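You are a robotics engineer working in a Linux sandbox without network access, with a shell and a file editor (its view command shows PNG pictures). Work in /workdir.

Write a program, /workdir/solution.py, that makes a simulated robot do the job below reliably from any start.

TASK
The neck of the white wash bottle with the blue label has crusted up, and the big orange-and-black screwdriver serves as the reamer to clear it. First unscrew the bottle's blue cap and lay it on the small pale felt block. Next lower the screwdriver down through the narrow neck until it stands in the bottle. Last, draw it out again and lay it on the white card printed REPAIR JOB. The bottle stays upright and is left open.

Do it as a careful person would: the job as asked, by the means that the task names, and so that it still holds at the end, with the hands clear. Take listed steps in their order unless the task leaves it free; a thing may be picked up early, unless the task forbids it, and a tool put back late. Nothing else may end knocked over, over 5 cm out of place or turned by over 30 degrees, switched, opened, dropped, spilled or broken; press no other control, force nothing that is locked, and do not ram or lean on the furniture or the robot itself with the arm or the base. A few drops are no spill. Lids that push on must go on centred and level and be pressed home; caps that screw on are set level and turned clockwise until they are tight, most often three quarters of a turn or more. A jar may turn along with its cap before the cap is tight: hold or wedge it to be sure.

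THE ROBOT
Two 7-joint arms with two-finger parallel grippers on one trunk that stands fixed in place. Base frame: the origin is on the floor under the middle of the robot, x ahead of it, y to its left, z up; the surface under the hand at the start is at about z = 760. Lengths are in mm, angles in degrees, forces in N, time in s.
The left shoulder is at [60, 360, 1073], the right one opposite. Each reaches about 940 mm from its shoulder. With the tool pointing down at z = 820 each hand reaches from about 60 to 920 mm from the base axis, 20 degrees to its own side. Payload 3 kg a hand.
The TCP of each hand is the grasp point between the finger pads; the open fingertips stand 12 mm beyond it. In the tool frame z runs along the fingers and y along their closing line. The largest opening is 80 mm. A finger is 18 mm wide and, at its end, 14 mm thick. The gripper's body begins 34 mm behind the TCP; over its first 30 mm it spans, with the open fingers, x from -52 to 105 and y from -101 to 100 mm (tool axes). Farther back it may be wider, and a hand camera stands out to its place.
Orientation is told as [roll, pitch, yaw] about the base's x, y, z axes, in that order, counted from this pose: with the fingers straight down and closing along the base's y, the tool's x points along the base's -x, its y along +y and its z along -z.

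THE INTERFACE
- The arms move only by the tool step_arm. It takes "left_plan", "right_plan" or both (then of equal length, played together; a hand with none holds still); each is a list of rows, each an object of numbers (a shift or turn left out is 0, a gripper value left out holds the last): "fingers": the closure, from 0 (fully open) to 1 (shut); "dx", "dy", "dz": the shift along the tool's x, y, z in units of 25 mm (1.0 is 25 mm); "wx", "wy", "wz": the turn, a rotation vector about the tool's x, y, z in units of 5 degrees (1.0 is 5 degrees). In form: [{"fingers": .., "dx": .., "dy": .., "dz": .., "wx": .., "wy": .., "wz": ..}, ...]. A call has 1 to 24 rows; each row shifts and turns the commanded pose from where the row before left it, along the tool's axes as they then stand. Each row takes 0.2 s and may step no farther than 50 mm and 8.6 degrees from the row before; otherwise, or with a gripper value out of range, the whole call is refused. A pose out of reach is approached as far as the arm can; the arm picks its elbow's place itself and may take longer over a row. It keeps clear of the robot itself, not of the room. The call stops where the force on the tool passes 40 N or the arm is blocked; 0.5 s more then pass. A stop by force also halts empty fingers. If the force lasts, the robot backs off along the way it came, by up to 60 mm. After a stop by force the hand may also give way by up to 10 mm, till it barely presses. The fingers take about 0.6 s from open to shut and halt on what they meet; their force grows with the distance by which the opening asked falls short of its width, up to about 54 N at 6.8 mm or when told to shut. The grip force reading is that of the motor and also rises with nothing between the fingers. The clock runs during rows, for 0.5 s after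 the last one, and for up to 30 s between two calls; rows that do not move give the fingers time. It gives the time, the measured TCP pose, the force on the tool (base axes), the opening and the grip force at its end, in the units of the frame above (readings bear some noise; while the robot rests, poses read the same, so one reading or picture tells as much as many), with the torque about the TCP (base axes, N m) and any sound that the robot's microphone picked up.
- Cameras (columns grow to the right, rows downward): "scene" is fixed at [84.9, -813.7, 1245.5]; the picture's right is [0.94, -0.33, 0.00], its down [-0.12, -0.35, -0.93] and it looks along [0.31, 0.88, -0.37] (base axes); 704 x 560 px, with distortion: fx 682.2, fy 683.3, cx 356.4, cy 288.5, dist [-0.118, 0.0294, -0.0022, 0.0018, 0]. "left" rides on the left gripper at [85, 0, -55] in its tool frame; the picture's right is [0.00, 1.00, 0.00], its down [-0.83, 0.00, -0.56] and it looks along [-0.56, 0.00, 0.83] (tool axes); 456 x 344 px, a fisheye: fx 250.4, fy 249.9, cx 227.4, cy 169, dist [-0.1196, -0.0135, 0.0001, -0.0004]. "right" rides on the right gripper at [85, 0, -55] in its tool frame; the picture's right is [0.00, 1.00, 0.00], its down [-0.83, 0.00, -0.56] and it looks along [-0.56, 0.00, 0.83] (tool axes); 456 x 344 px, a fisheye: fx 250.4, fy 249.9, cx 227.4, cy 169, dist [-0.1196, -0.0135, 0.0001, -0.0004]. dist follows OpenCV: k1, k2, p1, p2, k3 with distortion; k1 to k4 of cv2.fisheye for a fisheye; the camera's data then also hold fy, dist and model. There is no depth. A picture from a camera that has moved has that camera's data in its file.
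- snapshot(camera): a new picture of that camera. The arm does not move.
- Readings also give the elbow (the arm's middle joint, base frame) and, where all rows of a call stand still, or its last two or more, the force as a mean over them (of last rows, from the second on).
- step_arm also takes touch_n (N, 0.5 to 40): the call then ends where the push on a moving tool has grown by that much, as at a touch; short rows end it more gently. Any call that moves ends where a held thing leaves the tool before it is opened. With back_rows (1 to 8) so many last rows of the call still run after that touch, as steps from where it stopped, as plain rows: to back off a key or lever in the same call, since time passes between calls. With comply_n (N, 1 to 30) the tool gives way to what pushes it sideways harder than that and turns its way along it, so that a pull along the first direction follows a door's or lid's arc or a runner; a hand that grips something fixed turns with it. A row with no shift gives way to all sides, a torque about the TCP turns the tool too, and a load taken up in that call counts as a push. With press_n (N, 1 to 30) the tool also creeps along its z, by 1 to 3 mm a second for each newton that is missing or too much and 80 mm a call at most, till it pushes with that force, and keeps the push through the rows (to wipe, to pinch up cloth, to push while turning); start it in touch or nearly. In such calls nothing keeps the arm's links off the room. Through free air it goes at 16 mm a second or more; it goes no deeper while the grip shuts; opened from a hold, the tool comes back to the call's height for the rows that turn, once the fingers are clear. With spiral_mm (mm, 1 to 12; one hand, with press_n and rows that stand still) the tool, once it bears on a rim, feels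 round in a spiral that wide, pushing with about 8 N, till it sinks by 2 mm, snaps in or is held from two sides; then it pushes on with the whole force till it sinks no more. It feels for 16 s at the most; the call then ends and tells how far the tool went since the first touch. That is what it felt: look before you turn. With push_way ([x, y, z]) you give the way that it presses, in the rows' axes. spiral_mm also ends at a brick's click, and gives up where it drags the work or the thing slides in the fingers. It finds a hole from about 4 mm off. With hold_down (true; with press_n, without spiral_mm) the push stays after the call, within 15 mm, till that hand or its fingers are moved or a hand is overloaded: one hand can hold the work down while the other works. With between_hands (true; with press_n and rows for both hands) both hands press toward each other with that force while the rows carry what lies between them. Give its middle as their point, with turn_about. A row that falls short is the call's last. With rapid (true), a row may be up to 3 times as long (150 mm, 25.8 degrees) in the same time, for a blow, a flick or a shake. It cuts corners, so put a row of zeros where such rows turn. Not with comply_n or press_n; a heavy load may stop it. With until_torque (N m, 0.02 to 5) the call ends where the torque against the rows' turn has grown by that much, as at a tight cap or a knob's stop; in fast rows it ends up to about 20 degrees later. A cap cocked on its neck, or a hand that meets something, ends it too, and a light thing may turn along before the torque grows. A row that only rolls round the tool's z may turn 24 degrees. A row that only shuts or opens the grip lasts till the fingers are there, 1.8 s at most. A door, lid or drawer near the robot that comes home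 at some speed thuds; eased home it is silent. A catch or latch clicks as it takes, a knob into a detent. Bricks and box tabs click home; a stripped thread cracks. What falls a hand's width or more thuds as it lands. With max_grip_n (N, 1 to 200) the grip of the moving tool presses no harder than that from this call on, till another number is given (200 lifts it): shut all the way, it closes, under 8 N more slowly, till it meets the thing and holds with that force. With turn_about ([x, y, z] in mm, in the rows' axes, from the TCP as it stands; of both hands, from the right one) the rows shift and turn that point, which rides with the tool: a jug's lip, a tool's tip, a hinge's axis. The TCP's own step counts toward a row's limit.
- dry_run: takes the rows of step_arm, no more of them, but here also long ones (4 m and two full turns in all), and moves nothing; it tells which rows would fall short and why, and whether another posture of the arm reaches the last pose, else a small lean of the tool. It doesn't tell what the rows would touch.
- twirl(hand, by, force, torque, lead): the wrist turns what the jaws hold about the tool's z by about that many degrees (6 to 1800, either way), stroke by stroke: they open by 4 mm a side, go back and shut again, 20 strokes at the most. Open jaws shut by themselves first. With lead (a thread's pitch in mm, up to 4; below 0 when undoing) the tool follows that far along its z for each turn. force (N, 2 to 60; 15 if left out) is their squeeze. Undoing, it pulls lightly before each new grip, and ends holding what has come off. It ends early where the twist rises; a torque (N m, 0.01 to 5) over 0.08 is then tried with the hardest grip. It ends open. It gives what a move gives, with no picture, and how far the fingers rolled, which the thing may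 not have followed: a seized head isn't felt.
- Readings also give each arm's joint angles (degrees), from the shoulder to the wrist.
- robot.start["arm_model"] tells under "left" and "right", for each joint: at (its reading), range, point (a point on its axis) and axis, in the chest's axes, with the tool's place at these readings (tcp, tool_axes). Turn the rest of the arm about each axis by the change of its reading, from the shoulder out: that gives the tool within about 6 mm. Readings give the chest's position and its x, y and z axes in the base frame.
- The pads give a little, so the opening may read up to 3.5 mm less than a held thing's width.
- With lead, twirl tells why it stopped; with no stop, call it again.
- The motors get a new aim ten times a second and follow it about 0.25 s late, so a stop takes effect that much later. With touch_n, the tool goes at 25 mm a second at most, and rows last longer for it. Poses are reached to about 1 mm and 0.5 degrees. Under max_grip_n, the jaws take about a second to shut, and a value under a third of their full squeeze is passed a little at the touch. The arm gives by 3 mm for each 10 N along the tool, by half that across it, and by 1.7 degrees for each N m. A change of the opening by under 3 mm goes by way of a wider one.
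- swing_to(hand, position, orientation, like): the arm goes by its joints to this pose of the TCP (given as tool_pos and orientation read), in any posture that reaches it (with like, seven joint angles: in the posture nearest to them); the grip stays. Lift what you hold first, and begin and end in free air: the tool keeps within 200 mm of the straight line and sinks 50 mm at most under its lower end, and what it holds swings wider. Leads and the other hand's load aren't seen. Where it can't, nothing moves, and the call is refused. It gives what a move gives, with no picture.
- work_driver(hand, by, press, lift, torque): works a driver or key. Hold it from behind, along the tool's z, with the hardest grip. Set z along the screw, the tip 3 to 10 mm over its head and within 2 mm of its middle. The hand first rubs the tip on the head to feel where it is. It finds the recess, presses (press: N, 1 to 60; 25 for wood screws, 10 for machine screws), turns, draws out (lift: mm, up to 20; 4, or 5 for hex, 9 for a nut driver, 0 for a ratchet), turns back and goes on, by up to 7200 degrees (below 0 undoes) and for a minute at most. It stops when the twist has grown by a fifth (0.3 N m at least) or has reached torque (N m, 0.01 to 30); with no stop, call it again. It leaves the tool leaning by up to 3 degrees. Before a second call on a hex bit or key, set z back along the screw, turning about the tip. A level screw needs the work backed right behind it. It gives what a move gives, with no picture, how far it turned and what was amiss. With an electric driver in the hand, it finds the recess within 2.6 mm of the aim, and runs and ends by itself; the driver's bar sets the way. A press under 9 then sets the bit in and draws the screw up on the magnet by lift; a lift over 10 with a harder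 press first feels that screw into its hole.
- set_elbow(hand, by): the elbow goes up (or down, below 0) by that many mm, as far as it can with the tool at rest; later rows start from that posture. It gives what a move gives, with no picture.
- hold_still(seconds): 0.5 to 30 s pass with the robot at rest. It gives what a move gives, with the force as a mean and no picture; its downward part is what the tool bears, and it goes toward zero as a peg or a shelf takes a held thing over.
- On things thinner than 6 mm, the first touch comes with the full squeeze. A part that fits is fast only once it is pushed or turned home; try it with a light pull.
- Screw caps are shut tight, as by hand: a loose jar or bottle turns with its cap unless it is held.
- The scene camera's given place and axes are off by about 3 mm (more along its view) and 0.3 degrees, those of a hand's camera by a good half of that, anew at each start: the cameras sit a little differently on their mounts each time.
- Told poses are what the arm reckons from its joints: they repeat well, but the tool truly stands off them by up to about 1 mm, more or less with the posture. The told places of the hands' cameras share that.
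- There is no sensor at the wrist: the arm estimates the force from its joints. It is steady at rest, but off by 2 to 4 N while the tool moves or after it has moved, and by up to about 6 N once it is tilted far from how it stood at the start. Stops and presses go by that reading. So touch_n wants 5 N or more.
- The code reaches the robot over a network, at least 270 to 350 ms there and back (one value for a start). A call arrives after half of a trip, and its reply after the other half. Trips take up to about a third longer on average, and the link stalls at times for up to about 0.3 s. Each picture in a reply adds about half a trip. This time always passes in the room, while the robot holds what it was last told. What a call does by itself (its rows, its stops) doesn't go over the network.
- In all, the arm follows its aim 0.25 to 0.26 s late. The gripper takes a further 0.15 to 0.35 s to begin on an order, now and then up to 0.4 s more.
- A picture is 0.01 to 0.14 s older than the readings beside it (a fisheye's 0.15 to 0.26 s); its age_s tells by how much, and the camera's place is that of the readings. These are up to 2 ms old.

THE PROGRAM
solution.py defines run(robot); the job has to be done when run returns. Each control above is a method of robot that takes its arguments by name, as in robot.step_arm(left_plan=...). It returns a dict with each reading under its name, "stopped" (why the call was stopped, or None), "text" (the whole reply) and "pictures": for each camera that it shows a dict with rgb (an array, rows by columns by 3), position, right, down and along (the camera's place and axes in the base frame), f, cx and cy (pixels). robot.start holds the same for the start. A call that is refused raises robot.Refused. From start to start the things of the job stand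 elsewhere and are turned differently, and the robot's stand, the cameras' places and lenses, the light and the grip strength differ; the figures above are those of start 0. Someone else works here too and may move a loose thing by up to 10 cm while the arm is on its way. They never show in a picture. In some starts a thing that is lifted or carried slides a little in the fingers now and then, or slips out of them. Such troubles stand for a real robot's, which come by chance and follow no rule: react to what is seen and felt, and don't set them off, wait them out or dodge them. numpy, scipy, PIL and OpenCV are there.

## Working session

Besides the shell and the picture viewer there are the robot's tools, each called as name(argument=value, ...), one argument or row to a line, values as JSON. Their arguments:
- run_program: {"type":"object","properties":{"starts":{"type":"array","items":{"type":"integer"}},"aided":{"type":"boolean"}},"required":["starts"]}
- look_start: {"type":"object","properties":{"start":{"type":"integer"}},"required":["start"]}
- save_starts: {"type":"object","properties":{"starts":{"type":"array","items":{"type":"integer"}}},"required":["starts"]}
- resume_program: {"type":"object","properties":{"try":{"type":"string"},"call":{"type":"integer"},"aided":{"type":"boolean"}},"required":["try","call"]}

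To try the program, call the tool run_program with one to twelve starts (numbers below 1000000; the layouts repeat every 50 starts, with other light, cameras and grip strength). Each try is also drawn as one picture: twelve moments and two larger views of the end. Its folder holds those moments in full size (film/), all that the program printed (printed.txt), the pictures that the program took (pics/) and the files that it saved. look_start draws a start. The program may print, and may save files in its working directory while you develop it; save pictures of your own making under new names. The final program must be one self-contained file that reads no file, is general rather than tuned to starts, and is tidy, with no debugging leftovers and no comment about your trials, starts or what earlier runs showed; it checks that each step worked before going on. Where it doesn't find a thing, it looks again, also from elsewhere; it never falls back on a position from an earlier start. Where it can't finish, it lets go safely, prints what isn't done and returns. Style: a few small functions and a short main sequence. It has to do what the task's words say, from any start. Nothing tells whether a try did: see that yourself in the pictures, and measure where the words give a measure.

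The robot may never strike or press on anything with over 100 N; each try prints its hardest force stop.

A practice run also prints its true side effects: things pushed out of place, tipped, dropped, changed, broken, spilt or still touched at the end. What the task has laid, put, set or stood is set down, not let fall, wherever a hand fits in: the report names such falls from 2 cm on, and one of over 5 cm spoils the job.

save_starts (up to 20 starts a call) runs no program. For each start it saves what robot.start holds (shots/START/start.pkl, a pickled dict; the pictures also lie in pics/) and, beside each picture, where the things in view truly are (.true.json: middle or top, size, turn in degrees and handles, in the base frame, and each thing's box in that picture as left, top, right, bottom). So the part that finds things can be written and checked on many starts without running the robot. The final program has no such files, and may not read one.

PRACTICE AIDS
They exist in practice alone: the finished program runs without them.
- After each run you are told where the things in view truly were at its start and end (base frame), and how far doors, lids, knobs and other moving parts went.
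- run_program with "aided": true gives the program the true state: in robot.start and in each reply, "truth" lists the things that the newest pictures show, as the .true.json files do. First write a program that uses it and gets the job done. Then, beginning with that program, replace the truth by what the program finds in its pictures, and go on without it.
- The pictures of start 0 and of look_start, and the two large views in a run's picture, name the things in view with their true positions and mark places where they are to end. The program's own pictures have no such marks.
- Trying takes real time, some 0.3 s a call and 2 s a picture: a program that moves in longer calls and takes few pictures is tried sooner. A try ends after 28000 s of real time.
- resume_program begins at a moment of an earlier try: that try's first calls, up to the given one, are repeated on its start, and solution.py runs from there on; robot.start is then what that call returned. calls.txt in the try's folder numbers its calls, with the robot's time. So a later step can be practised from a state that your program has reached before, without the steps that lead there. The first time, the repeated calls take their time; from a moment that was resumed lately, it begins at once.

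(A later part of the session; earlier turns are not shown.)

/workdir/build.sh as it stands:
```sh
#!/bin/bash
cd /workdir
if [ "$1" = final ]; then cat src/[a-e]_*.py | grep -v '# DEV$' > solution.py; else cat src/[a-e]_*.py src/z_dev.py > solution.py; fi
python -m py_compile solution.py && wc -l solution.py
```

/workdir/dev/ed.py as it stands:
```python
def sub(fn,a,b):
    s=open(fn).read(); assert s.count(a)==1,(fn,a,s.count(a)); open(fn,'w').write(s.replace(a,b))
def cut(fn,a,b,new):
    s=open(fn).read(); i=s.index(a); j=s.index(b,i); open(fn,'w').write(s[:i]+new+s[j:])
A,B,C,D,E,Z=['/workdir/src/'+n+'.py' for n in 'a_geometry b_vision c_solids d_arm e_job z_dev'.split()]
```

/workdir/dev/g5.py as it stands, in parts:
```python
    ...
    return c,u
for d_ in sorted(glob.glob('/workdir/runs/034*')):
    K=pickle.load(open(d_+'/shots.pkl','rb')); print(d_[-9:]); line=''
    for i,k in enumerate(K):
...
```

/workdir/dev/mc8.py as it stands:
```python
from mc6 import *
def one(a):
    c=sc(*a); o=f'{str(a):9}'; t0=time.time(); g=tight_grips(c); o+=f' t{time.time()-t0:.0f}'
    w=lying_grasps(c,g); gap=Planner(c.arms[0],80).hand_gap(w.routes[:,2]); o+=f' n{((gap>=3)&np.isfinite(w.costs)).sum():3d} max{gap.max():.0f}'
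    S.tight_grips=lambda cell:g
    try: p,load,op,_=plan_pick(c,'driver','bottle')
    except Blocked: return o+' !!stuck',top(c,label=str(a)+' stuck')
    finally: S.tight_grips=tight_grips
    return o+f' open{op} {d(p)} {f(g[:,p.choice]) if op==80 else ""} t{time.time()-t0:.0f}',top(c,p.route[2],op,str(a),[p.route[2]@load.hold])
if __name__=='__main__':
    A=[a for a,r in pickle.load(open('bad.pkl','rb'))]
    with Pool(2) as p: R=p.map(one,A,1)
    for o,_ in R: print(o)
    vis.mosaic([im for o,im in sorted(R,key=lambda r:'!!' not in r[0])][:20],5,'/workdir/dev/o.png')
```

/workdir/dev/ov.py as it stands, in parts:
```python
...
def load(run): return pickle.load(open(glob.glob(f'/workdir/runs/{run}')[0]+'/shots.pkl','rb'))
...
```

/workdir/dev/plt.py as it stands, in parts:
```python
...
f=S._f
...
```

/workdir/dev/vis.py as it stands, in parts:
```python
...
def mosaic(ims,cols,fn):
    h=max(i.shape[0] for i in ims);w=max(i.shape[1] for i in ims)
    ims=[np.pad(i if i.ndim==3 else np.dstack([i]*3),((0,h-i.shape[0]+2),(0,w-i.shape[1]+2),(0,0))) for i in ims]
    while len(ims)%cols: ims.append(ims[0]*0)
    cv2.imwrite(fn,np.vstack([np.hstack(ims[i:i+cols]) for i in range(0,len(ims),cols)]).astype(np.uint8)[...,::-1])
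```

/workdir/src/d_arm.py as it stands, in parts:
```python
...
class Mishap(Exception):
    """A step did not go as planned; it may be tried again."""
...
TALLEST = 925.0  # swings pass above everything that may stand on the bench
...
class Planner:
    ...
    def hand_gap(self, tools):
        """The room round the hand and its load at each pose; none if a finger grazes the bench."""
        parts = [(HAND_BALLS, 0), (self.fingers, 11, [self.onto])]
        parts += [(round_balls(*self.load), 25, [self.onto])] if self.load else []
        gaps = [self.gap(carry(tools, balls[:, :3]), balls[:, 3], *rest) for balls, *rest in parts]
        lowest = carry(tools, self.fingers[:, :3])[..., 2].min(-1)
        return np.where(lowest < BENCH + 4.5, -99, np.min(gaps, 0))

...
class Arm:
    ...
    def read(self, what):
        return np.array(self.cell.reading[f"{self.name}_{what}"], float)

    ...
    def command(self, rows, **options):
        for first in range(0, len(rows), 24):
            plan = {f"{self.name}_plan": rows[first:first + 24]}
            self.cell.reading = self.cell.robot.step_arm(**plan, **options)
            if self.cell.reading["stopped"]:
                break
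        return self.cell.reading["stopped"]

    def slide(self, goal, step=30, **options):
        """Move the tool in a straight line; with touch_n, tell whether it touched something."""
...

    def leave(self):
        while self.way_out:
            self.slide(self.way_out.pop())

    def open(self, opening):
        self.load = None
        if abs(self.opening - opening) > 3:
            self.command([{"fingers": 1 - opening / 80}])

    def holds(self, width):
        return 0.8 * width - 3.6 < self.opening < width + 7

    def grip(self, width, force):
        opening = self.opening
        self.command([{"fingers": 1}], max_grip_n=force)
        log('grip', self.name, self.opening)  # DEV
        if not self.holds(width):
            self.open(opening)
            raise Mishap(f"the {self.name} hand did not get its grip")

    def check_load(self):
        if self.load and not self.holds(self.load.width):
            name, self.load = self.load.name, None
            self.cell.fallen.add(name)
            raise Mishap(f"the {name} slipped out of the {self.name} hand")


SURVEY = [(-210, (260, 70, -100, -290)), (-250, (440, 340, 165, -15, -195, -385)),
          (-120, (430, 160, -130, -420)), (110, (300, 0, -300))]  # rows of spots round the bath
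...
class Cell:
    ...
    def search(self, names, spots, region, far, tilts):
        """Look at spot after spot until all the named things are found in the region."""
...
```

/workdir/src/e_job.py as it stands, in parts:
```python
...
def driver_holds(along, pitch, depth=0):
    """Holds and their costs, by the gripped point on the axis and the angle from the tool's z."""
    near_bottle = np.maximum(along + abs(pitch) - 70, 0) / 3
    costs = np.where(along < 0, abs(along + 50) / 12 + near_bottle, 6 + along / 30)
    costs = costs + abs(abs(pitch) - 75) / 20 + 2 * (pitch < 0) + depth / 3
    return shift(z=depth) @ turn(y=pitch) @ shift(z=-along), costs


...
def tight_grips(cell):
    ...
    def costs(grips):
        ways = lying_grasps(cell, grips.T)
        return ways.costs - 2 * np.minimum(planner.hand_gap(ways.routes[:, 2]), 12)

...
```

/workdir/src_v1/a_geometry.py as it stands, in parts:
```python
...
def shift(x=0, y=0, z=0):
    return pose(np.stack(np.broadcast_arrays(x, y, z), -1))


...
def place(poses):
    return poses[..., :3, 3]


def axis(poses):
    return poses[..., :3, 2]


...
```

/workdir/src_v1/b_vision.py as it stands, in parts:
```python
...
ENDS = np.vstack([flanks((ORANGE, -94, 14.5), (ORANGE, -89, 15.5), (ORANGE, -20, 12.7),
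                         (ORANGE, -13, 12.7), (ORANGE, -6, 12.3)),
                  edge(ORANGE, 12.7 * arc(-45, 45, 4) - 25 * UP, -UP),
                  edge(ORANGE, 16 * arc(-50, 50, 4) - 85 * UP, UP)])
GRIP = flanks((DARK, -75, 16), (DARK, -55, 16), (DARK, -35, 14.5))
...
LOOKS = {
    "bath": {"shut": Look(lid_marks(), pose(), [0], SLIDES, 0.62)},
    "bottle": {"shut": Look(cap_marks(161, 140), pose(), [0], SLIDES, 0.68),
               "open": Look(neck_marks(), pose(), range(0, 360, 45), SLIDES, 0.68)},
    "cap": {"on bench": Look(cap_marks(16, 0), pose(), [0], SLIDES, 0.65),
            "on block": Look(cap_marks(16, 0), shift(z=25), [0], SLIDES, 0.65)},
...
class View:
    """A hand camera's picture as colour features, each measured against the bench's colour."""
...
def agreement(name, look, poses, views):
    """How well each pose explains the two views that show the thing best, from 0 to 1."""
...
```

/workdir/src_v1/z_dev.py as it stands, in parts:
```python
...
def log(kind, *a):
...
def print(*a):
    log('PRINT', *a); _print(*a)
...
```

View /workdir/dev/o.png

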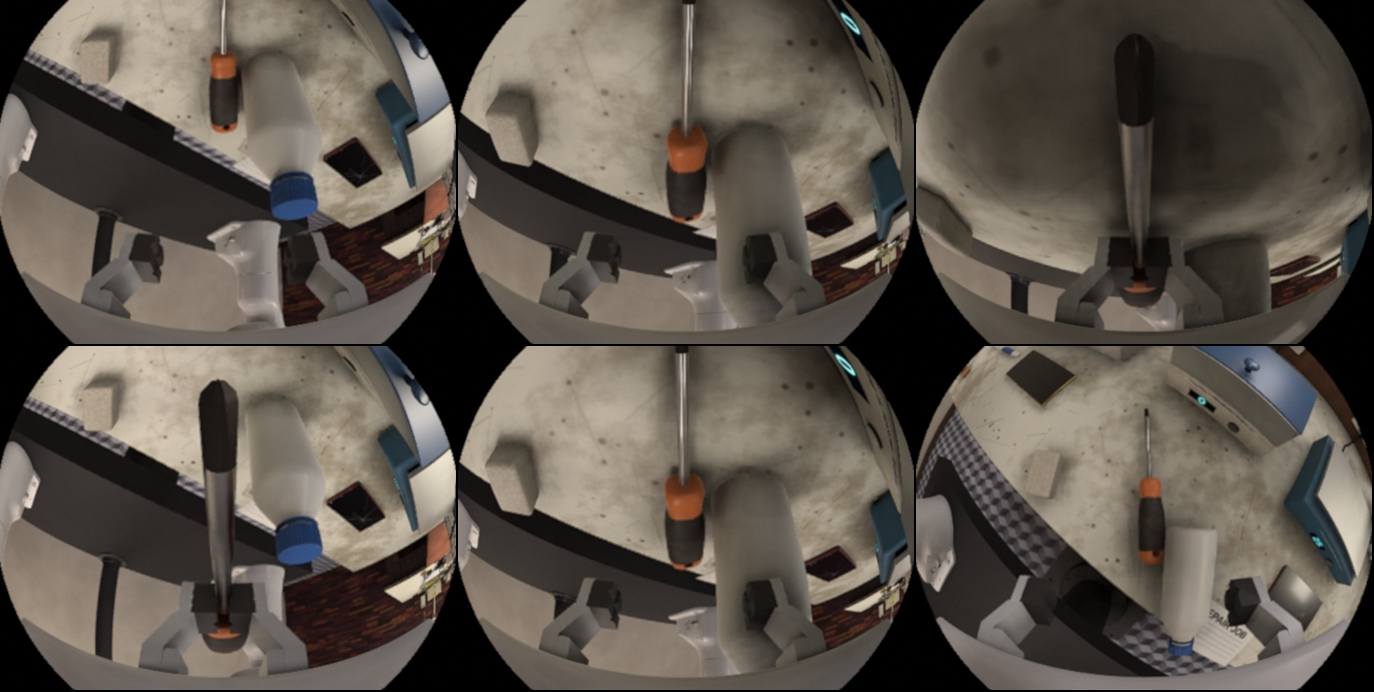

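```bash
cd /workdir; ./build.sh; cd dev; cat > g6.py <<'EOF'
from plt import *
import glob,vis
look=LOOKS['driver']['lying']; sl=np.arange(-120,121,3.); ims=[]
for d_ in sorted(glob.glob('/workdir/runs/034*')):
    K=pickle.load(open(d_+'/shots.pkl','rb'))
    for i,k in enumerate(K):
        if 'grip' not in k or k['grip'][1]!='down' or 'driver' not in k['truth']: continue
        g,w,tool,op=k['grip']; t=k['truth']['driver']; e=tool@k['loads'][k['cam']][1]
        v=View(k['pic'],None); true=(np.array(t['centre'])-place(e))@axis(e)
        o=f'{d_[-3:]} {i:2d} {f(g):25} true{true:4.0f}'
        for nm,lk in (('all',look),('ends',look._replace(marks=np.vstack([ENDS,GRIP])))):
            sc=agreement('driver',lk,e@shift(z=sl),[v]); near=abs(sl-true)<=12
            o+=f' | near {sc[near].max():.2f}@{sl[near][sc[near].argmax()]:.0f} far {sc[abs(sl-true)>20].max():.2f}@{sl[abs(sl-true)>20][sc[abs(sl-true)>20].argmax()]:.0f}'+(' !' if sc[abs(sl-true)>20].max()>sc[near].max() else '  ')
        print(o); im=cv2.resize(k['pic']['rgb'],(228,172)); cv2.putText(im,f'{g[0]:.0f} p{g[1]:.0f}',(3,15),0,.5,(255,255,0)); ims.append(im)
vis.mosaic(ims[:24],6,'/workdir/dev/o.png')
EOF
python g6.py
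```

```text
1371 solution.py
104  5 [88 91 0 -19 11 8]        true -11 | near 0.10@0 far 0.12@15 ! | near 0.00@-21 far 0.06@120 !
104 10 [19 -106 2 -3 21 7]       true   4 | near 0.52@3 far 0.24@81   | near 0.63@3 far 0.36@81  
104 15 [70 88 0 0 0 6]           true  -6 | near 0.07@3 far 0.10@18 ! | near 0.00@-18 far 0.08@111 !
104 22 [63 87 -2 -23 -14 7]      true  -8 | near 0.12@-3 far 0.13@21 ! | near 0.00@-18 far 0.12@120 !
104 27 [15 -87 0 0 0 6]          true  -1 | near 0.30@-3 far 0.12@-21   | near 0.37@3 far 0.14@69  
110  6 [-88 77 2 -18 -5 2]       true -57 | near 0.35@-51 far 0.15@-36   | near 0.47@-51 far 0.20@-36  
110 15 [31 79 0 -5 5 7]          true  -2 | near 0.27@6 far 0.19@-33   | near 0.14@6 far 0.21@87 !
110 20 [82 87 0 0 0 6]           true  -4 | near 0.19@3 far 0.19@27 ! | near 0.00@-15 far 0.11@114 !
110 27 [88 93 0 -2 19 8]         true  -2 | near 0.10@-3 far 0.14@108 ! | near 0.00@-12 far 0.19@108 !
110 32 [-40 84 0 0 0 6]          true  -0 | near 0.41@0 far 0.22@-21   | near 0.47@0 far 0.18@-21  
110 37 [-82 -119 -4 1 -7 7]      true  -3 | near 0.21@0 far 0.19@-78   | near 0.32@0 far 0.27@-78  
120  5 [-88 -71 -2 -14 9 5]      true   4 | near 0.13@15 far 0.20@-78 ! | near 0.16@15 far 0.34@-78 !
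120 10 [-40 -87 0 0 0 2]         true   0 | near 0.18@-3 far 0.18@21   | near 0.26@0 far 0.27@21 !
120 15 [-83 -70 -6 -9 -29 8]     true   9 | near 0.10@15 far 0.21@-69 ! | near 0.09@12 far 0.29@-69 !
120 21 [-88 -69 -5 -14 -14 8]    true   1 | near 0.14@12 far 0.17@-90 ! | near 0.14@12 far 0.31@-90 !
120 26 [-20 -93 0 0 0 6]         true   0 | near 0.38@0 far 0.12@-75   | near 0.57@0 far 0.23@-75  
120 31 [-74 -93 -2 1 5 3]        true  -0 | near 0.11@9 far 0.12@21 ! | near 0.17@9 far 0.18@21 !
120 35 [-88 -72 -1 13 12 8]      true  -0 | near 0.01@-6 far 0.20@-96 ! | near 0.03@9 far 0.29@-96 !
132  5 [-88 -61 -3 15 20 2]      true   3 | near 0.00@15 far 0.22@-81 ! | near 0.02@15 far 0.35@-81 !
132 11 [88 93 0 11 6 7]          true  -0 | near 0.16@9 far 0.17@42 ! | near 0.00@-12 far 0.19@120 !
132 16 [-60 -87 0 0 0 6]         true   1 | near 0.16@0 far 0.17@21 ! | near 0.24@0 far 0.25@21 !
132 21 [-77 -72 9 2 7 7]         true   0 | near 0.16@3 far 0.13@72   | near 0.19@3 far 0.21@-90 !
132 26 [-88 69 0 -17 3 2]        true   6 | near 0.21@6 far 0.11@-66   | near 0.32@6 far 0.13@-69  
132 31 [88 96 0 14 1 8]          true  -1 | near 0.18@9 far 0.19@21 ! | near 0.00@-12 far 0.25@114 !
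132 36 [-50 57 0 0 0 6]          true   3 | near 0.45@3 far 0.16@84   | near 0.56@3 far 0.23@84  
132 41 [30 -93 3 12 13 7]        true   1 | near 0.43@3 far 0.23@81   | near 0.45@3 far 0.35@81  
132 46 [35 -110 0 0 0 6]         true   0 | near 0.47@0 far 0.23@81   | near 0.50@0 far 0.35@81  
132 51 [-88 73 -2 -14 -7 2]      true   3 | near 0.28@0 far 0.15@-18   | near 0.42@3 far 0.20@-18  
t63 10 [-30 -86 0 0 0 2]         true  -0 | near 0.21@3 far 0.14@-81   | near 0.29@3 far 0.23@-81  
t63 17 [35 -87 0 0 0 6]          true   0 | near 0.52@3 far 0.25@24   | near 0.46@0 far 0.29@90  
t63 25 [88 -93 0 7 5 7]          true  -3 | near 0.12@9 far 0.13@51 ! | near 0.03@9 far 0.12@120 !
t63 31 [-50 -94 7 0 0 6]         true  -0 | near 0.20@6 far 0.14@-81   | near 0.30@6 far 0.23@-81  
t63 36 [-34 -103 -5 12 13 8]     true   1 | near 0.23@3 far 0.08@33   | near 0.34@3 far 0.14@-75  
t63 41 [55 -84 0 0 0 6]          true   1 | near 0.39@0 far 0.20@81   | near 0.37@0 far 0.26@81  
t69  5 [-88 71 1 16 3 8]         true   0 | near 0.27@3 far 0.11@-30   | near 0.39@3 far 0.18@-72  
t69 10 [88 -92 0 -21 11 7]       true  -5 | near 0.13@-9 far 0.10@-33   | near 0.00@-15 far 0.08@108 !
t69 15 [-70 81 7 0 0 6]          true  -3 | near 0.45@0 far 0.13@84   | near 0.61@0 far 0.19@84  
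t69 20 [65 87 -0 -1 23 6]        true  -0 | near 0.18@-6 far 0.16@21   | near 0.00@-12 far 0.17@120 !
t69 25 [-88 -73 2 13 11 8]       true   6 | near 0.00@-3 far 0.18@69 ! | near -0.01@-6 far 0.25@63 !
t69 30 [88 92 0 -23 7 8]         true  -4 | near 0.07@3 far 0.10@120 ! | near 0.00@-15 far 0.14@120 !
t69 35 [-84 -58 -2 9 -22 2]      true  -0 | near 0.02@-12 far 0.17@-72 ! | near 0.02@-12 far 0.26@-72 !
t69 40 [15 108 0 0 0 6]          true   1 | near 0.23@-6 far 0.29@-63 ! | near 0.19@12 far 0.18@42  
```

View /workdir/dev/o.png

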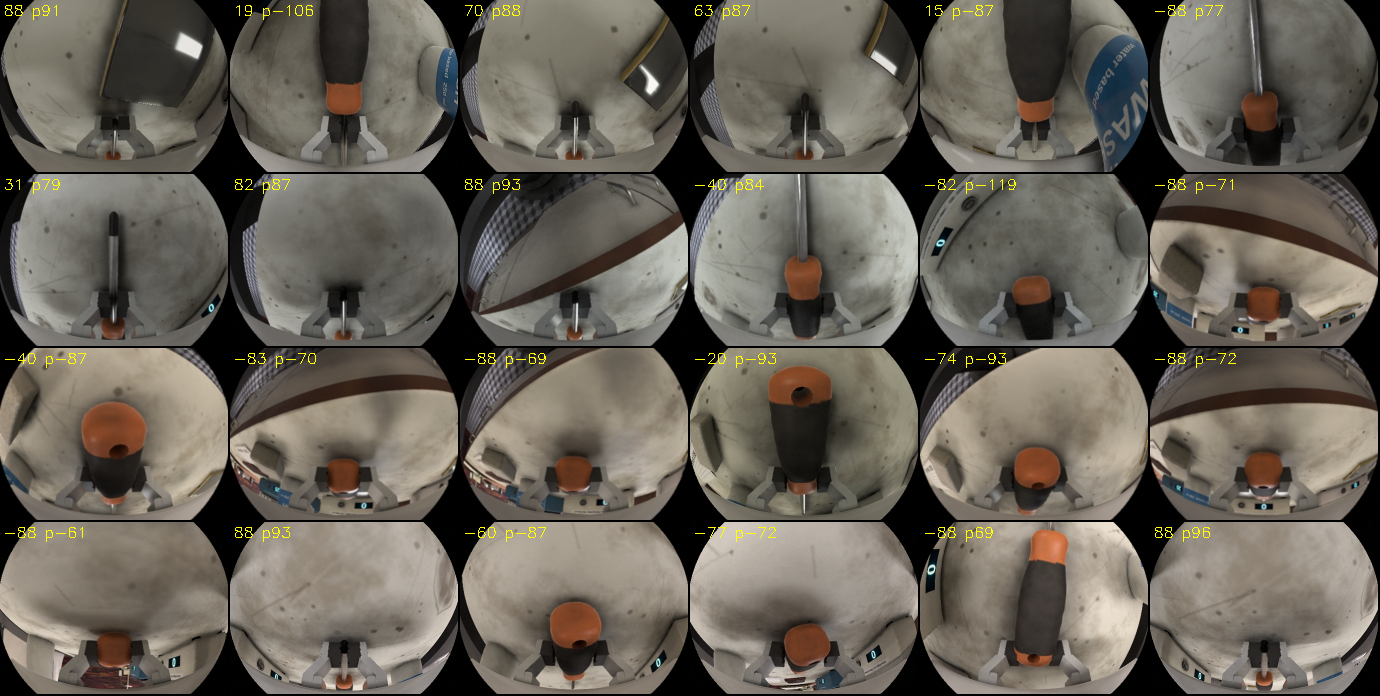

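```bash
cd /workdir; python - <<'EOF'
import glob,re,os
import numpy as np
bo,cap,st=[],[],[]
for d in sorted(glob.glob('runs/0*')):
    if not os.path.exists(d+'/log.txt') or int(d[5:8])<16: continue
    L=open(d+'/log.txt').read().split('\n')
    for i,l in enumerate(L):
        m=re.search(r'grip (left|right) (\S+)',l)
        if not m: continue
        m2=re.search(r'slide [LR] \[(\S+) (\S+) (\S+)\]',L[i-1]); w=float(m.group(2))
        if not m2: continue
        z=float(m2.group(3))
        (bo if 800<z<850 and w>40 else cap if 905<z<930 else st if z>940 else []).append(w)
for n,v in (('bottle',bo),('cap',cap),('standing',st)): print(n,len(v),np.sort(v)[:6],max(v))
EOF
grep -n -B3 "40 N" runs/034_start104/log.txt | cut -c1-200 | head; grep -n -A8 "look 6 " runs/034_start104/log.txt | cut -c1-260
cat > /tmp/e1.py <<'EOF'
import sys; sys.path.insert(0,'/workdir/dev')
from ed import *
cut(D,'    def leave(self):','SURVEY = ','''    def leave(self):
        """Go back into free air the way the hand came; if that leaves it low, go straight up."""
        while self.way_out:
            self.slide(self.way_out.pop())
        self.slide(shift(z=max(TALLEST + 30 - place(self.pose)[2], 0)) @ self.pose)

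    def open(self, opening):
        self.load = None
        if abs(self.opening - opening) > 3:
            self.command([{"fingers": max(1 - opening / 80, 0)}])

    def grip(self, width, force):
        """Close on a thing, and let go again if it does not feel as wide as it should."""
        opening = self.opening
        self.command([{"fingers": 1}], max_grip_n=force)
        log('grip', self.name, self.opening)  # DEV
        if not width - 5 < self.opening < width + 7:
            self.open(opening)
            raise Mishap(f"the {self.name} hand did not get its grip")

    def check_load(self):
        if self.load and self.opening < 0.8 * self.load.width - 3.6:
            name, self.load = self.load.name, None
            self.cell.fallen.add(name)
            raise Mishap(f"the {name} slipped out of the {self.name} hand")


''')
sub(E,'''    costs = costs + abs(abs(pitch) - 75) / 20 + 2 * (pitch < 0) + depth / 3
''','''    near_end = np.maximum(abs(along) - 80, 0)
    costs = costs + near_end + abs(abs(pitch) - 75) / 20 + 2 * (pitch < 0) + depth / 3
''')
sub(E,'np.minimum(planner.hand_gap(ways.routes[:, 2]), 12)','np.minimum(planner.hand_gap(ways.routes[:, 2]), 7)')
EOF
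python /tmp/e1.py; ./build.sh; cd dev; time python mc8.py
```

```text
bottle 52 [57.5 57.5 57.5 57.6 57.6 57.7] 59.4
cap 52 [30.4 30.4 30.4 30.4 30.5 30.5] 31.0
standing 52 [27.8 28.7 28.8 28.8 28.8 28.8] 33.1
42: 11.1 look 6 L t 41.20
43- 11.1 slide L [452 247 856] miss 1.18 0.25 [2 2 14 156 11 20 -73] F [-0 -0 -2] 
44- 11.1 slide L [452 247 784] miss 1.05 0.35 [4 17 11 154 6 8 -71] F [2 -0 -3] 
45- 11.2 slide L [452 247 763] miss 9.95 0.43 [4 19 10 153 6 6 -71] F [1 -2 0] stopped in row 12 (left hand): the force on the tool changed by as much as was asked; the commanded pose now lies on the row's line, as far along as the tool got
46- 11.2 slide L [452 247 856] miss 0.99 0.12 [3 2 13 156 10 20 -72] F [4 -2 -3] 
47- 11.2 look 7 L t 53.10
48- 11.4 recognise driver 1.43 lying [467.2 160.2 773.0 | -64 -76 -60] 1
49- 11.4    err [-0.8, 6.2, 0.0]
50- 11.6 PRINT 2 there is no way to test
1372 solution.py
(42, 0)   t6 n 47 max7 open80 L c18.2 g3 [-83 74 0 -18 -10 5] t9
(1, 0)    t6 n 36 max7 open80 L c15.8 g5 [-79 58 -5 -14 -19 5] t9
(1, 10)   t6 n 61 max8 open80 L c13.9 g6 [-79 64 -2 -13 -19 2] t8
(1, 22)   t6 n 53 max8 open80 L c16.3 g6 [-80 57 -4 -14 -19 6] t8
(2, 2)    t6 n  1 max8 open80 L c19.7 g8 [80 99 0 -22 9 7] t8
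(3, 1)    t6 n 10 max9 open80 L c16.4 g9 [72 96 -0 -7 0 8] t9
(3, 4)    t5 n 64 max7 open80 L c14.4 g6 [-80 62 -4 -17 -13 6] t7
(3, 11)   t5 n 47 max8 open80 L c13.7 g7 [-79 61 -1 -13 -22 2] t8
(4, 8)    t5 n 10 max9 open80 L c17.6 g9 [79 101 1 -24 3 8] t9
(4, 19)   t5 n 10 max10 open80 L c17.2 g9 [79 98 -0 -22 3 8] t8
(5, 22)   t5 n 51 max8 open80 R c16.4 g5 [-78 50 3 14 22 3] t8
(7, 3)    t5 n  1 max3 open80 L c24.6 g3 [-88 59 3 -15 -5 8] t7
(7, 8)    t5 n  1 max9 open80 L c24.3 g9 [85 99 -0 -27 9 8] t7
(9, 13)   t5 n 14 max7 open80 R c21.4 g7 [78 -97 0 1 7 8] t8
(9, 17)   t5 n 30 max9 open80 R c19.2 g9 [79 -91 1 2 5 7] t9
(12, 12)  t5 n  5 max10 open80 L c25.1 g7 [71 -103 0 -24 19 8] t9
(12, 14)  t5 n 11 max8 open80 L c20.9 g8 [76 -104 0 -25 6 8] t9
(12, 18)  t5 n 12 max10 open80 L c25.0 g4 [16 112 -1 -25 28 6] t9
(16, 3)   t5 n  7 max10 open80 L c17.4 g9 [77 95 -0 -17 6 7] t8
(16, 22)  t5 n  5 max7 open80 L c19.6 g7 [80 95 0 -13 8 7] t9
(17, 1)   t5 n 10 max10 open80 R c18.6 g10 [80 94 0 -18 8 7] t9
(17, 23)  t5 n 10 max4 open80 L c23.0 g3 [-88 72 -0 18 -9 4] t8
(18, 11)  t6 n  1 max5 open80 R c25.6 g5 [83 93 1 29 -13 8] t8
(18, 21)  t5 n  6 max7 open80 R c19.5 g7 [63 91 0 28 -14 6] t8
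(21, 12)  t5 n 11 max10 open80 L c17.6 g10 [78 100 -0 -26 5 8] t8
(22, 6)   t5 n  4 max8 open80 R c21.4 g8 [79 -94 0 -20 12 7] t8
(22, 10)  t5 n  7 max9 open80 R c19.6 g7 [79 100 -0 -13 6 8] t8
(26, 8)   t5 n 11 max9 open80 L c19.8 g9 [78 92 -1 -17 19 8] t8
(26, 11)  t5 n  0 max0 !!stuck
(26, 13)  t6 n  7 max9 open80 L c19.6 g3 [-81 69 -7 -17 -16 7] t9
(26, 14)  t6 n  5 max8 open80 L c20.3 g7 [77 97 0 -14 16 8] t9
(26, 17)  t6 n 11 max9 open80 L c19.0 g9 [75 100 -0 -12 14 7] t10
(31, 6)   t6 n  3 max8 open80 R c21.9 g8 [81 -101 -0 -7 5 8] t9
(31, 8)   t6 n 65 max8 open80 L c18.0 g4 [-80 73 -2 -15 -29 5] t8
(33, 5)   t6 n 13 max9 open80 L c18.3 g7 [78 93 1 -30 3 7] t9
real	2m28.090s
user	4m45.418s
sys	0m2.694s
```

```bash
cd /workdir && ls && cat build.sh && wc -l src/*.py && cat dev/seed42.txt
```

```text
__pycache__
build.sh
dev
final_v1.py
pics
runs
shots
solution.py
src
src_before_tidy
src_v1
src_v13
start0
#!/bin/bash
cd /workdir
if [ "$1" = final ]; then cat src/[a-e]_*.py | grep -v '# DEV$' > solution.py; else cat src/[a-e]_*.py src/z_dev.py > solution.py; fi
python -m py_compile solution.py && wc -l solution.py
   67 src/a_geometry.py
  233 src/b_vision.py
  122 src/c_solids.py
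  399 src/d_arm.py
  483 src/e_job.py
   68 src/z_dev.py
 1372 total

_init = Cell.__init__
def _seeded(self, robot):
    _init(self, robot)
    block = shift(303, 355, BENCH) @ turn(z=-58)
    self.things.update(bath=shift(580, 70, BENCH), bottle=shift(317, 35, BENCH), block=block, cap=block @ shift(z=25),
                       card=shift(354, -98, BENCH) @ turn(z=178), driver=shift(500, 62, BENCH) @ turn(z=86) @ LYING)
    self.states.update(bath='shut', bottle='open', block='lying', cap='on block', card='lying')
Cell.__init__ = _seeded
```

```bash
cd /workdir && cat src/a_geometry.py src/b_vision.py
```

```text
"""Unscrew the wash bottle's cap, ream the neck with the screwdriver and lay both aside.

Lengths are in mm, angles in degrees and forces in N. A pose is a 4 x 4 matrix in the base
frame; most functions also take stacks of poses. Round things have their axis along their z.

The hand cameras find each thing by fitting its outline to the picture. The ultrasonic bath is
the landmark for what is fixed on the bench. Every move is chosen from many candidates for its
clearance, and checked by a new look or by feel. The job itself is at the end of the file.
"""
from collections import namedtuple
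from itertools import islice, product

import cv2
import numpy as np
from scipy.spatial.transform import Rotation

BENCH = 760.0  # height of the bench
DEPTH = 313.0  # from its front edge to the middle of the ultrasonic bath
UP = np.array([0.0, 0.0, 1.0])
RNG = np.random.default_rng(0)


# ---------------------------------------------------------------- poses

def pose(position=(0, 0, 0), rotation=np.eye(3)):
    out = np.zeros(np.broadcast_shapes(np.shape(position)[:-1], np.shape(rotation)[:-2]) + (4, 4))
    out[..., :3, :3], out[..., :3, 3], out[..., 3, 3] = rotation, position, 1
    return out


def shift(x=0, y=0, z=0):
    return pose(np.stack(np.broadcast_arrays(x, y, z), -1))


def turn(x=0, y=0, z=0):
    vector = np.radians(np.stack(np.broadcast_arrays(x, y, z), -1))
    return pose(rotation=Rotation.from_rotvec(vector).as_matrix())


def place(poses):
    return poses[..., :3, 3]


def axis(poses):
    return poses[..., :3, 2]


def carry(poses, points):
    """Points that ride with the poses, in the base frame."""
    return points @ poses[..., :3, :3].swapaxes(-1, -2) + poses[..., None, :3, 3]


def length(vectors):
    return np.linalg.norm(vectors, axis=-1)


def rotation_vector(poses):
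    return Rotation.from_matrix(poses[..., :3, :3]).as_rotvec(degrees=True)


def combinations(*choices):
    """One array for each list of choices; together they run through all combinations."""
    return np.array(list(product(*choices)), float).T


inverse = np.linalg.inv
DOWN = turn(y=180)


# ---------------------------------------------------------------- what things look like

BLUE, BLUISH, ORANGE, DARK, EDGE, PURPLE, FELT, WARM, PAPER, PRINT = range(10)

# A mark is a pair of points, with a feature that drops from the first to the second. A look holds
# a thing's marks, its pose at rest, the yaws to try, the spread of its fit and the least score.
Look = namedtuple("Look", "marks rest yaws spread least")


def marks(feature, inner, outer):
    inner, outer = np.broadcast_arrays(np.array(inner, float), np.array(outer, float))
    return np.c_[inner, outer, np.full(len(inner), feature)]


def edge(feature, points, outward, gaps=(1.5, 4)):
    """Marks that straddle an outline."""
    steps = [gap * np.array(outward) for gap in gaps]
    return np.vstack([marks(feature, points - step, points + step) for step in steps])


def rectangle(x, y, z):
    """Points along a level rectangle, and the outward direction at each."""
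    sides = [((s * x, t * y, z), (s, 0, 0)) for s in (-1, 1) for t in np.arange(-5, 6, 2) / 7]
    sides += [((t * x, s * y, z), (0, s, 0)) for s in (-1, 1) for t in np.arange(-5, 6, 2) / 7]
    return np.array(sides).swapaxes(0, 1)


def arc(start, end, count):
    angles = np.radians(np.linspace(start, end, count))
    return np.c_[np.cos(angles), np.sin(angles), 0 * angles]


def cap_marks(top, foot):
    far, near = arc(90, 270, 11), arc(-80, 80, 9)
    return np.vstack([edge(BLUE, 16 * far + top * UP, far),
                      edge(BLUE, 16 * near + foot * UP, near)])


def neck_marks():
    near, rim = arc(-90, 90, 11), arc(-100, 100, 7)
    collar = 15 * near + 141.5 * UP
    return np.vstack([marks(BLUISH, collar, collar + 3 * near - 5 * UP),
                      marks(BLUISH, collar, collar - 4 * near + 5 * UP),
                      marks(DARK, 8 * rim + 158 * UP, 12.5 * rim + 157 * UP)])


def lid_marks():
    rim, outward = rectangle(62, 103, 81)
    return np.vstack([edge(BLUE, *rectangle(52, 88, 126), (3, 8)),
                      edge(PURPLE, rim + (-3, 270, 0), outward, (3, 8))])


def block_marks():
    rim, outward = rectangle(30, 20, 25)
    return np.vstack([edge(FELT, rim, outward, (2, 4)), marks(EDGE, rim, rim - 5 * outward),
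                      marks(WARM, rim - 8 * outward, rim + 22 * outward - 25 * UP)])


def card_marks():
    title = np.array([(x, 24, 2) for x in range(-45, 46, 6)])
    return np.vstack([edge(PAPER, *rectangle(63.5, 38, 2), (2, 5)),
                      marks(PRINT, title, title + (0, 10, 0)),
                      marks(PRINT, title, title - (0, 10, 0))])


def flanks(*stations):
    """Marks on both sides of the screwdriver, at each station of: feature, z, radius."""
    return np.vstack([edge(feature, np.array([(0, s * radius, z)]), (0, s, 0))
                      for feature, z, radius in stations for s in (-1, 1)])


ENDS = np.vstack([flanks((ORANGE, -94, 14.5), (ORANGE, -89, 15.5), (ORANGE, -20, 12.7),
                         (ORANGE, -13, 12.7), (ORANGE, -6, 12.3)),
                  edge(ORANGE, 12.7 * arc(-45, 45, 4) - 25 * UP, -UP),
                  edge(ORANGE, 16 * arc(-50, 50, 4) - 85 * UP, UP)])
GRIP = flanks((DARK, -75, 16), (DARK, -55, 16), (DARK, -35, 14.5))
SHAFT = np.vstack([marks(EDGE, [(0, 2.5 * s, z)], [(0, 7 * s, z)])
                   for z in range(10, 100, 8) for s in (-1, 1)])
LYING, STANDING = shift(z=13) @ turn(y=93), shift(z=157) @ DOWN
SLIDES, TURNS, LEANS = (4, 4, 0, 0, 0, 0), (4, 4, 0, 0, 0, 4), (4, 4, 0, 7, 7, 0)
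LOOKS = {
    "bath": {"shut": Look(lid_marks(), pose(), [0], SLIDES, 0.62)},
    "bottle": {"shut": Look(cap_marks(161, 140), pose(), [0], SLIDES, 0.68),
               "open": Look(neck_marks(), pose(), range(0, 360, 45), SLIDES, 0.68)},
    "cap": {"on bench": Look(cap_marks(16, 0), pose(), [0], SLIDES, 0.65),
            "on block": Look(cap_marks(16, 0), shift(z=25), [0], SLIDES, 0.65)},
    "block": {"lying": Look(block_marks(), pose(), range(0, 180, 10), TURNS, 0.55)},
    "card": {"lying": Look(card_marks(), pose(), range(0, 360, 5), TURNS, 0.7)},
    "driver": {"lying": Look(np.vstack([ENDS, GRIP, SHAFT]), LYING, range(0, 360, 6), TURNS, 0.66),
               "standing": Look(ENDS, STANDING, range(0, 360, 45), LEANS, 0.66)},
}


# ---------------------------------------------------------------- finding things in pictures

class View:
    """A hand camera's picture as colour features, each measured against the bench's colour."""

    def __init__(self, picture, bath):
        self.picture, self.bath, self.eye = picture, bath, np.array(picture["position"], float)
        self.axes = np.array([picture[name] for name in ("right", "down", "along")]).T
        logs = np.log(cv2.GaussianBlur(picture["rgb"].astype(np.float32), (0, 0), 0.8) + 6)
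        middle = logs[60:230, 90:370].reshape(-1, 3)
        palest = np.argsort(np.ptp(middle, axis=1) - 0.3 * middle[:, 1])[:len(middle) // 2]
        logs -= np.median(middle[palest], 0)
        red, green, blue = cv2.split(logs)
        warm, pink = red - blue, (red + blue) / 2 - green
        pale = (abs(warm) < 0.25) & (abs(pink) < 0.08) & (green > -0.9)
        beige = pale & (pink - 0.3 * warm < 0.035)
        self.features = np.vstack([
            np.clip(np.minimum(-warm / 0.6, (blue - green) / 0.35), 0, 1),
            np.clip(-warm / 0.3, -0.3, 3),
            np.clip((warm - 0.15) / 0.55, 0, 1) * np.clip((red + 1.3) / 0.7, 0, 1),
            -logs.max(2) / 0.4,
            np.minimum(np.hypot(*np.gradient(green)) / 0.08, 1.5),
            np.clip((pink - 0.05) / 0.2, 0, 1),
            np.where(beige, (warm + 0.22 * green) / 0.045, np.nan),
            np.where(beige & (green > -0.45), warm / 0.045, np.nan),
            np.where(pale & (pink < 0.04), (pink - 0.5 * warm + 0.1 * green) / 0.04, np.nan),
            np.where(pale, -green / 0.25, np.nan)]).astype(np.float32)

    def pixels(self, points):
        """Columns and rows of points through the fisheye; off the picture if out of clear view."""
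        picture = self.picture
        local = ((points - self.eye) @ self.axes).astype(np.float32)
        off_axis = np.hypot(local[..., 0], local[..., 1]) + 1e-6
        angle = np.arctan2(off_axis, local[..., 2])
        scale = angle * np.polyval([*picture["dist"][::-1], 1], angle ** 2) / off_axis
        u = local[..., 0] * scale * picture["f"] + picture["cx"] - 0.5
        v = local[..., 1] * scale * picture["fy"] + picture["cy"] - 0.5
        inside = (angle < 1.0) & (v > 0) & (v < 0.88 * len(picture["rgb"]))
        return np.where(inside, u, -9), v

    def reaches(self, points):
        """Which points are over the bench, and neither in nor behind the things fixed on it."""
        if self.bath is None:
            return np.ones(len(points), bool)
        rays = points + np.linspace(0, 0.7, 15)[:, None, None] * (self.eye - points)
        on_bench = points[:, 0] > self.bath[0, 3] - DEPTH
        return on_bench & (distance(BOXES["bath"], self.bath, rays).min(0) > -5)

    def read(self, points, feature):
        """The features at a 2-D array of points; NaN where the picture has nothing to tell."""
        u, v = self.pixels(points)
        v = v + feature * len(self.picture["rgb"])
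        return cv2.remap(self.features, np.float32(u), np.float32(v), cv2.INTER_LINEAR,
                         borderValue=np.nan)


def facing(poses, eye):
    """Round things' poses, spun about their axes till their x points toward the eye."""
    local = np.einsum("...ij,...i->...j", poses[..., :3, :3], eye - place(poses))
    return poses @ turn(z=np.degrees(np.arctan2(local[..., 1], local[..., 0])))


def contrast(inner, outer):
    return np.nan_to_num(np.clip(inner - outer, -0.5, 1))


def agreement(name, look, poses, views):
    """How well each pose explains the two views that show the thing best, from 0 to 1."""
    scores = []
    for view in views:
        seen = facing(poses, view.eye) if name in OUTLINES else poses
        inner, outer = carry(seen, look.marks[:, :3]), carry(seen, look.marks[:, 3:6])
        drops = contrast(view.read(inner, look.marks[:, 6]), view.read(outer, look.marks[:, 6]))
        scores.append(drops.mean(1))
    return np.sort(scores, 0)[-2:].mean(0)


def refine(name, look, guess, views, frame=None):
    """Best pose near the guess and its score; the look's shifts and turns are those of frame."""
    frame = pose(place(guess)) if frame is None else frame

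    def moved(steps):
        return frame @ pose(steps[:, :3]) @ turn(*steps[:, 3:].T) @ inverse(frame) @ guess

    mean, spread = np.zeros(6), np.diag(np.square(look.spread))
    for count in (1000, 400) + (200,) * 5:
        steps = RNG.multivariate_normal(mean, spread, count)
        best = steps[np.argsort(-agreement(name, look, moved(steps), views))[:25]]
        mean, spread = best.mean(0), 2 * np.cov(best.T)
    found = moved(mean[None])
    return found[0], agreement(name, look, found, views)[0]


def sweep(name, look, view, low, high, cell=3):
    """Likely poses of a thing at rest, from sliding its marks over top views of a region."""
    rest = shift(z=BENCH) @ look.rest
    rest = facing(rest, 1e6 * UP) if name in OUTLINES else rest
    ends = carry(rest, look.marks[:, :6].reshape(-1, 3))
    pad = int(length(ends[:, :2]).max() / cell) + 2
    xs, ys = (np.arange(low[k] - pad * cell, high[k] + pad * cell, cell) for k in (0, 1))
    layers = list(zip(4 * np.rint(ends[:, 2] / 4), np.repeat(look.marks[:, 6], 2)))
    maps = {(z, feature): view.read(np.stack(np.broadcast_arrays(xs[:, None], ys, z), -1), feature)
            for z, feature in set(layers)}
    rows, columns = len(xs) - 2 * pad, len(ys) - 2 * pad
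    scores = np.zeros((len(look.yaws), rows, columns), np.float32)
    for score, yaw in zip(scores, look.yaws):
        cells = np.rint(carry(turn(z=yaw), ends)[:, :2] / cell).astype(int) + pad
        windows = [maps[layer][i:i + rows, j:j + columns] for layer, (i, j) in zip(layers, cells)]
        score += sum(map(contrast, windows[::2], windows[1::2]))
    best = scores.max(0)
    peaks = np.argwhere(best == cv2.dilate(best, np.ones((9, 9))))
    i, j = peaks[np.argsort(-best[tuple(peaks.T)])[:30]].T
    yaws = np.array(look.yaws)[scores[:, i, j].argmax(0)]
    guesses = shift(xs[i + pad], ys[j + pad]) @ turn(z=yaws) @ rest
    return guesses[view.reaches(place(guesses) + 8 * UP)][:3]


def recognise(name, views, low, high, last):
    """The pose and state in which the views show a thing at rest in a region, or None.

    A thing is more readily believed if two views agree on it, or if it is at its last place.
    """
    fits = [(0, None, None)]
    for state, look in LOOKS[name].items():
        for guess in [g for view in views[-2:] for g in sweep(name, look, view, low, high)]:
            found, score = refine(name, look, guess, views)
            alone = max(agreement(name, look, found[None], [view])[0] for view in views)
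            belief = max(alone, 1.2 * score * (len(views) > 1)) / look.least
            stayed = (last is not None and length(place(found - last)) < 10
                      and length(axis(found - last)) < 0.4)
            fits.append((belief * (1.8 if stayed else 1), found, state))
    belief, found, state = max(fits, key=lambda fit: fit[0])
    log('recognise', name, belief, state, found, len(views))  # DEV
    if belief < 1:
        return None
    if name == "block" and last is not None and found[0, :2] @ last[0, :2] < 0:
        found = found @ turn(z=180)
    return found, state
```

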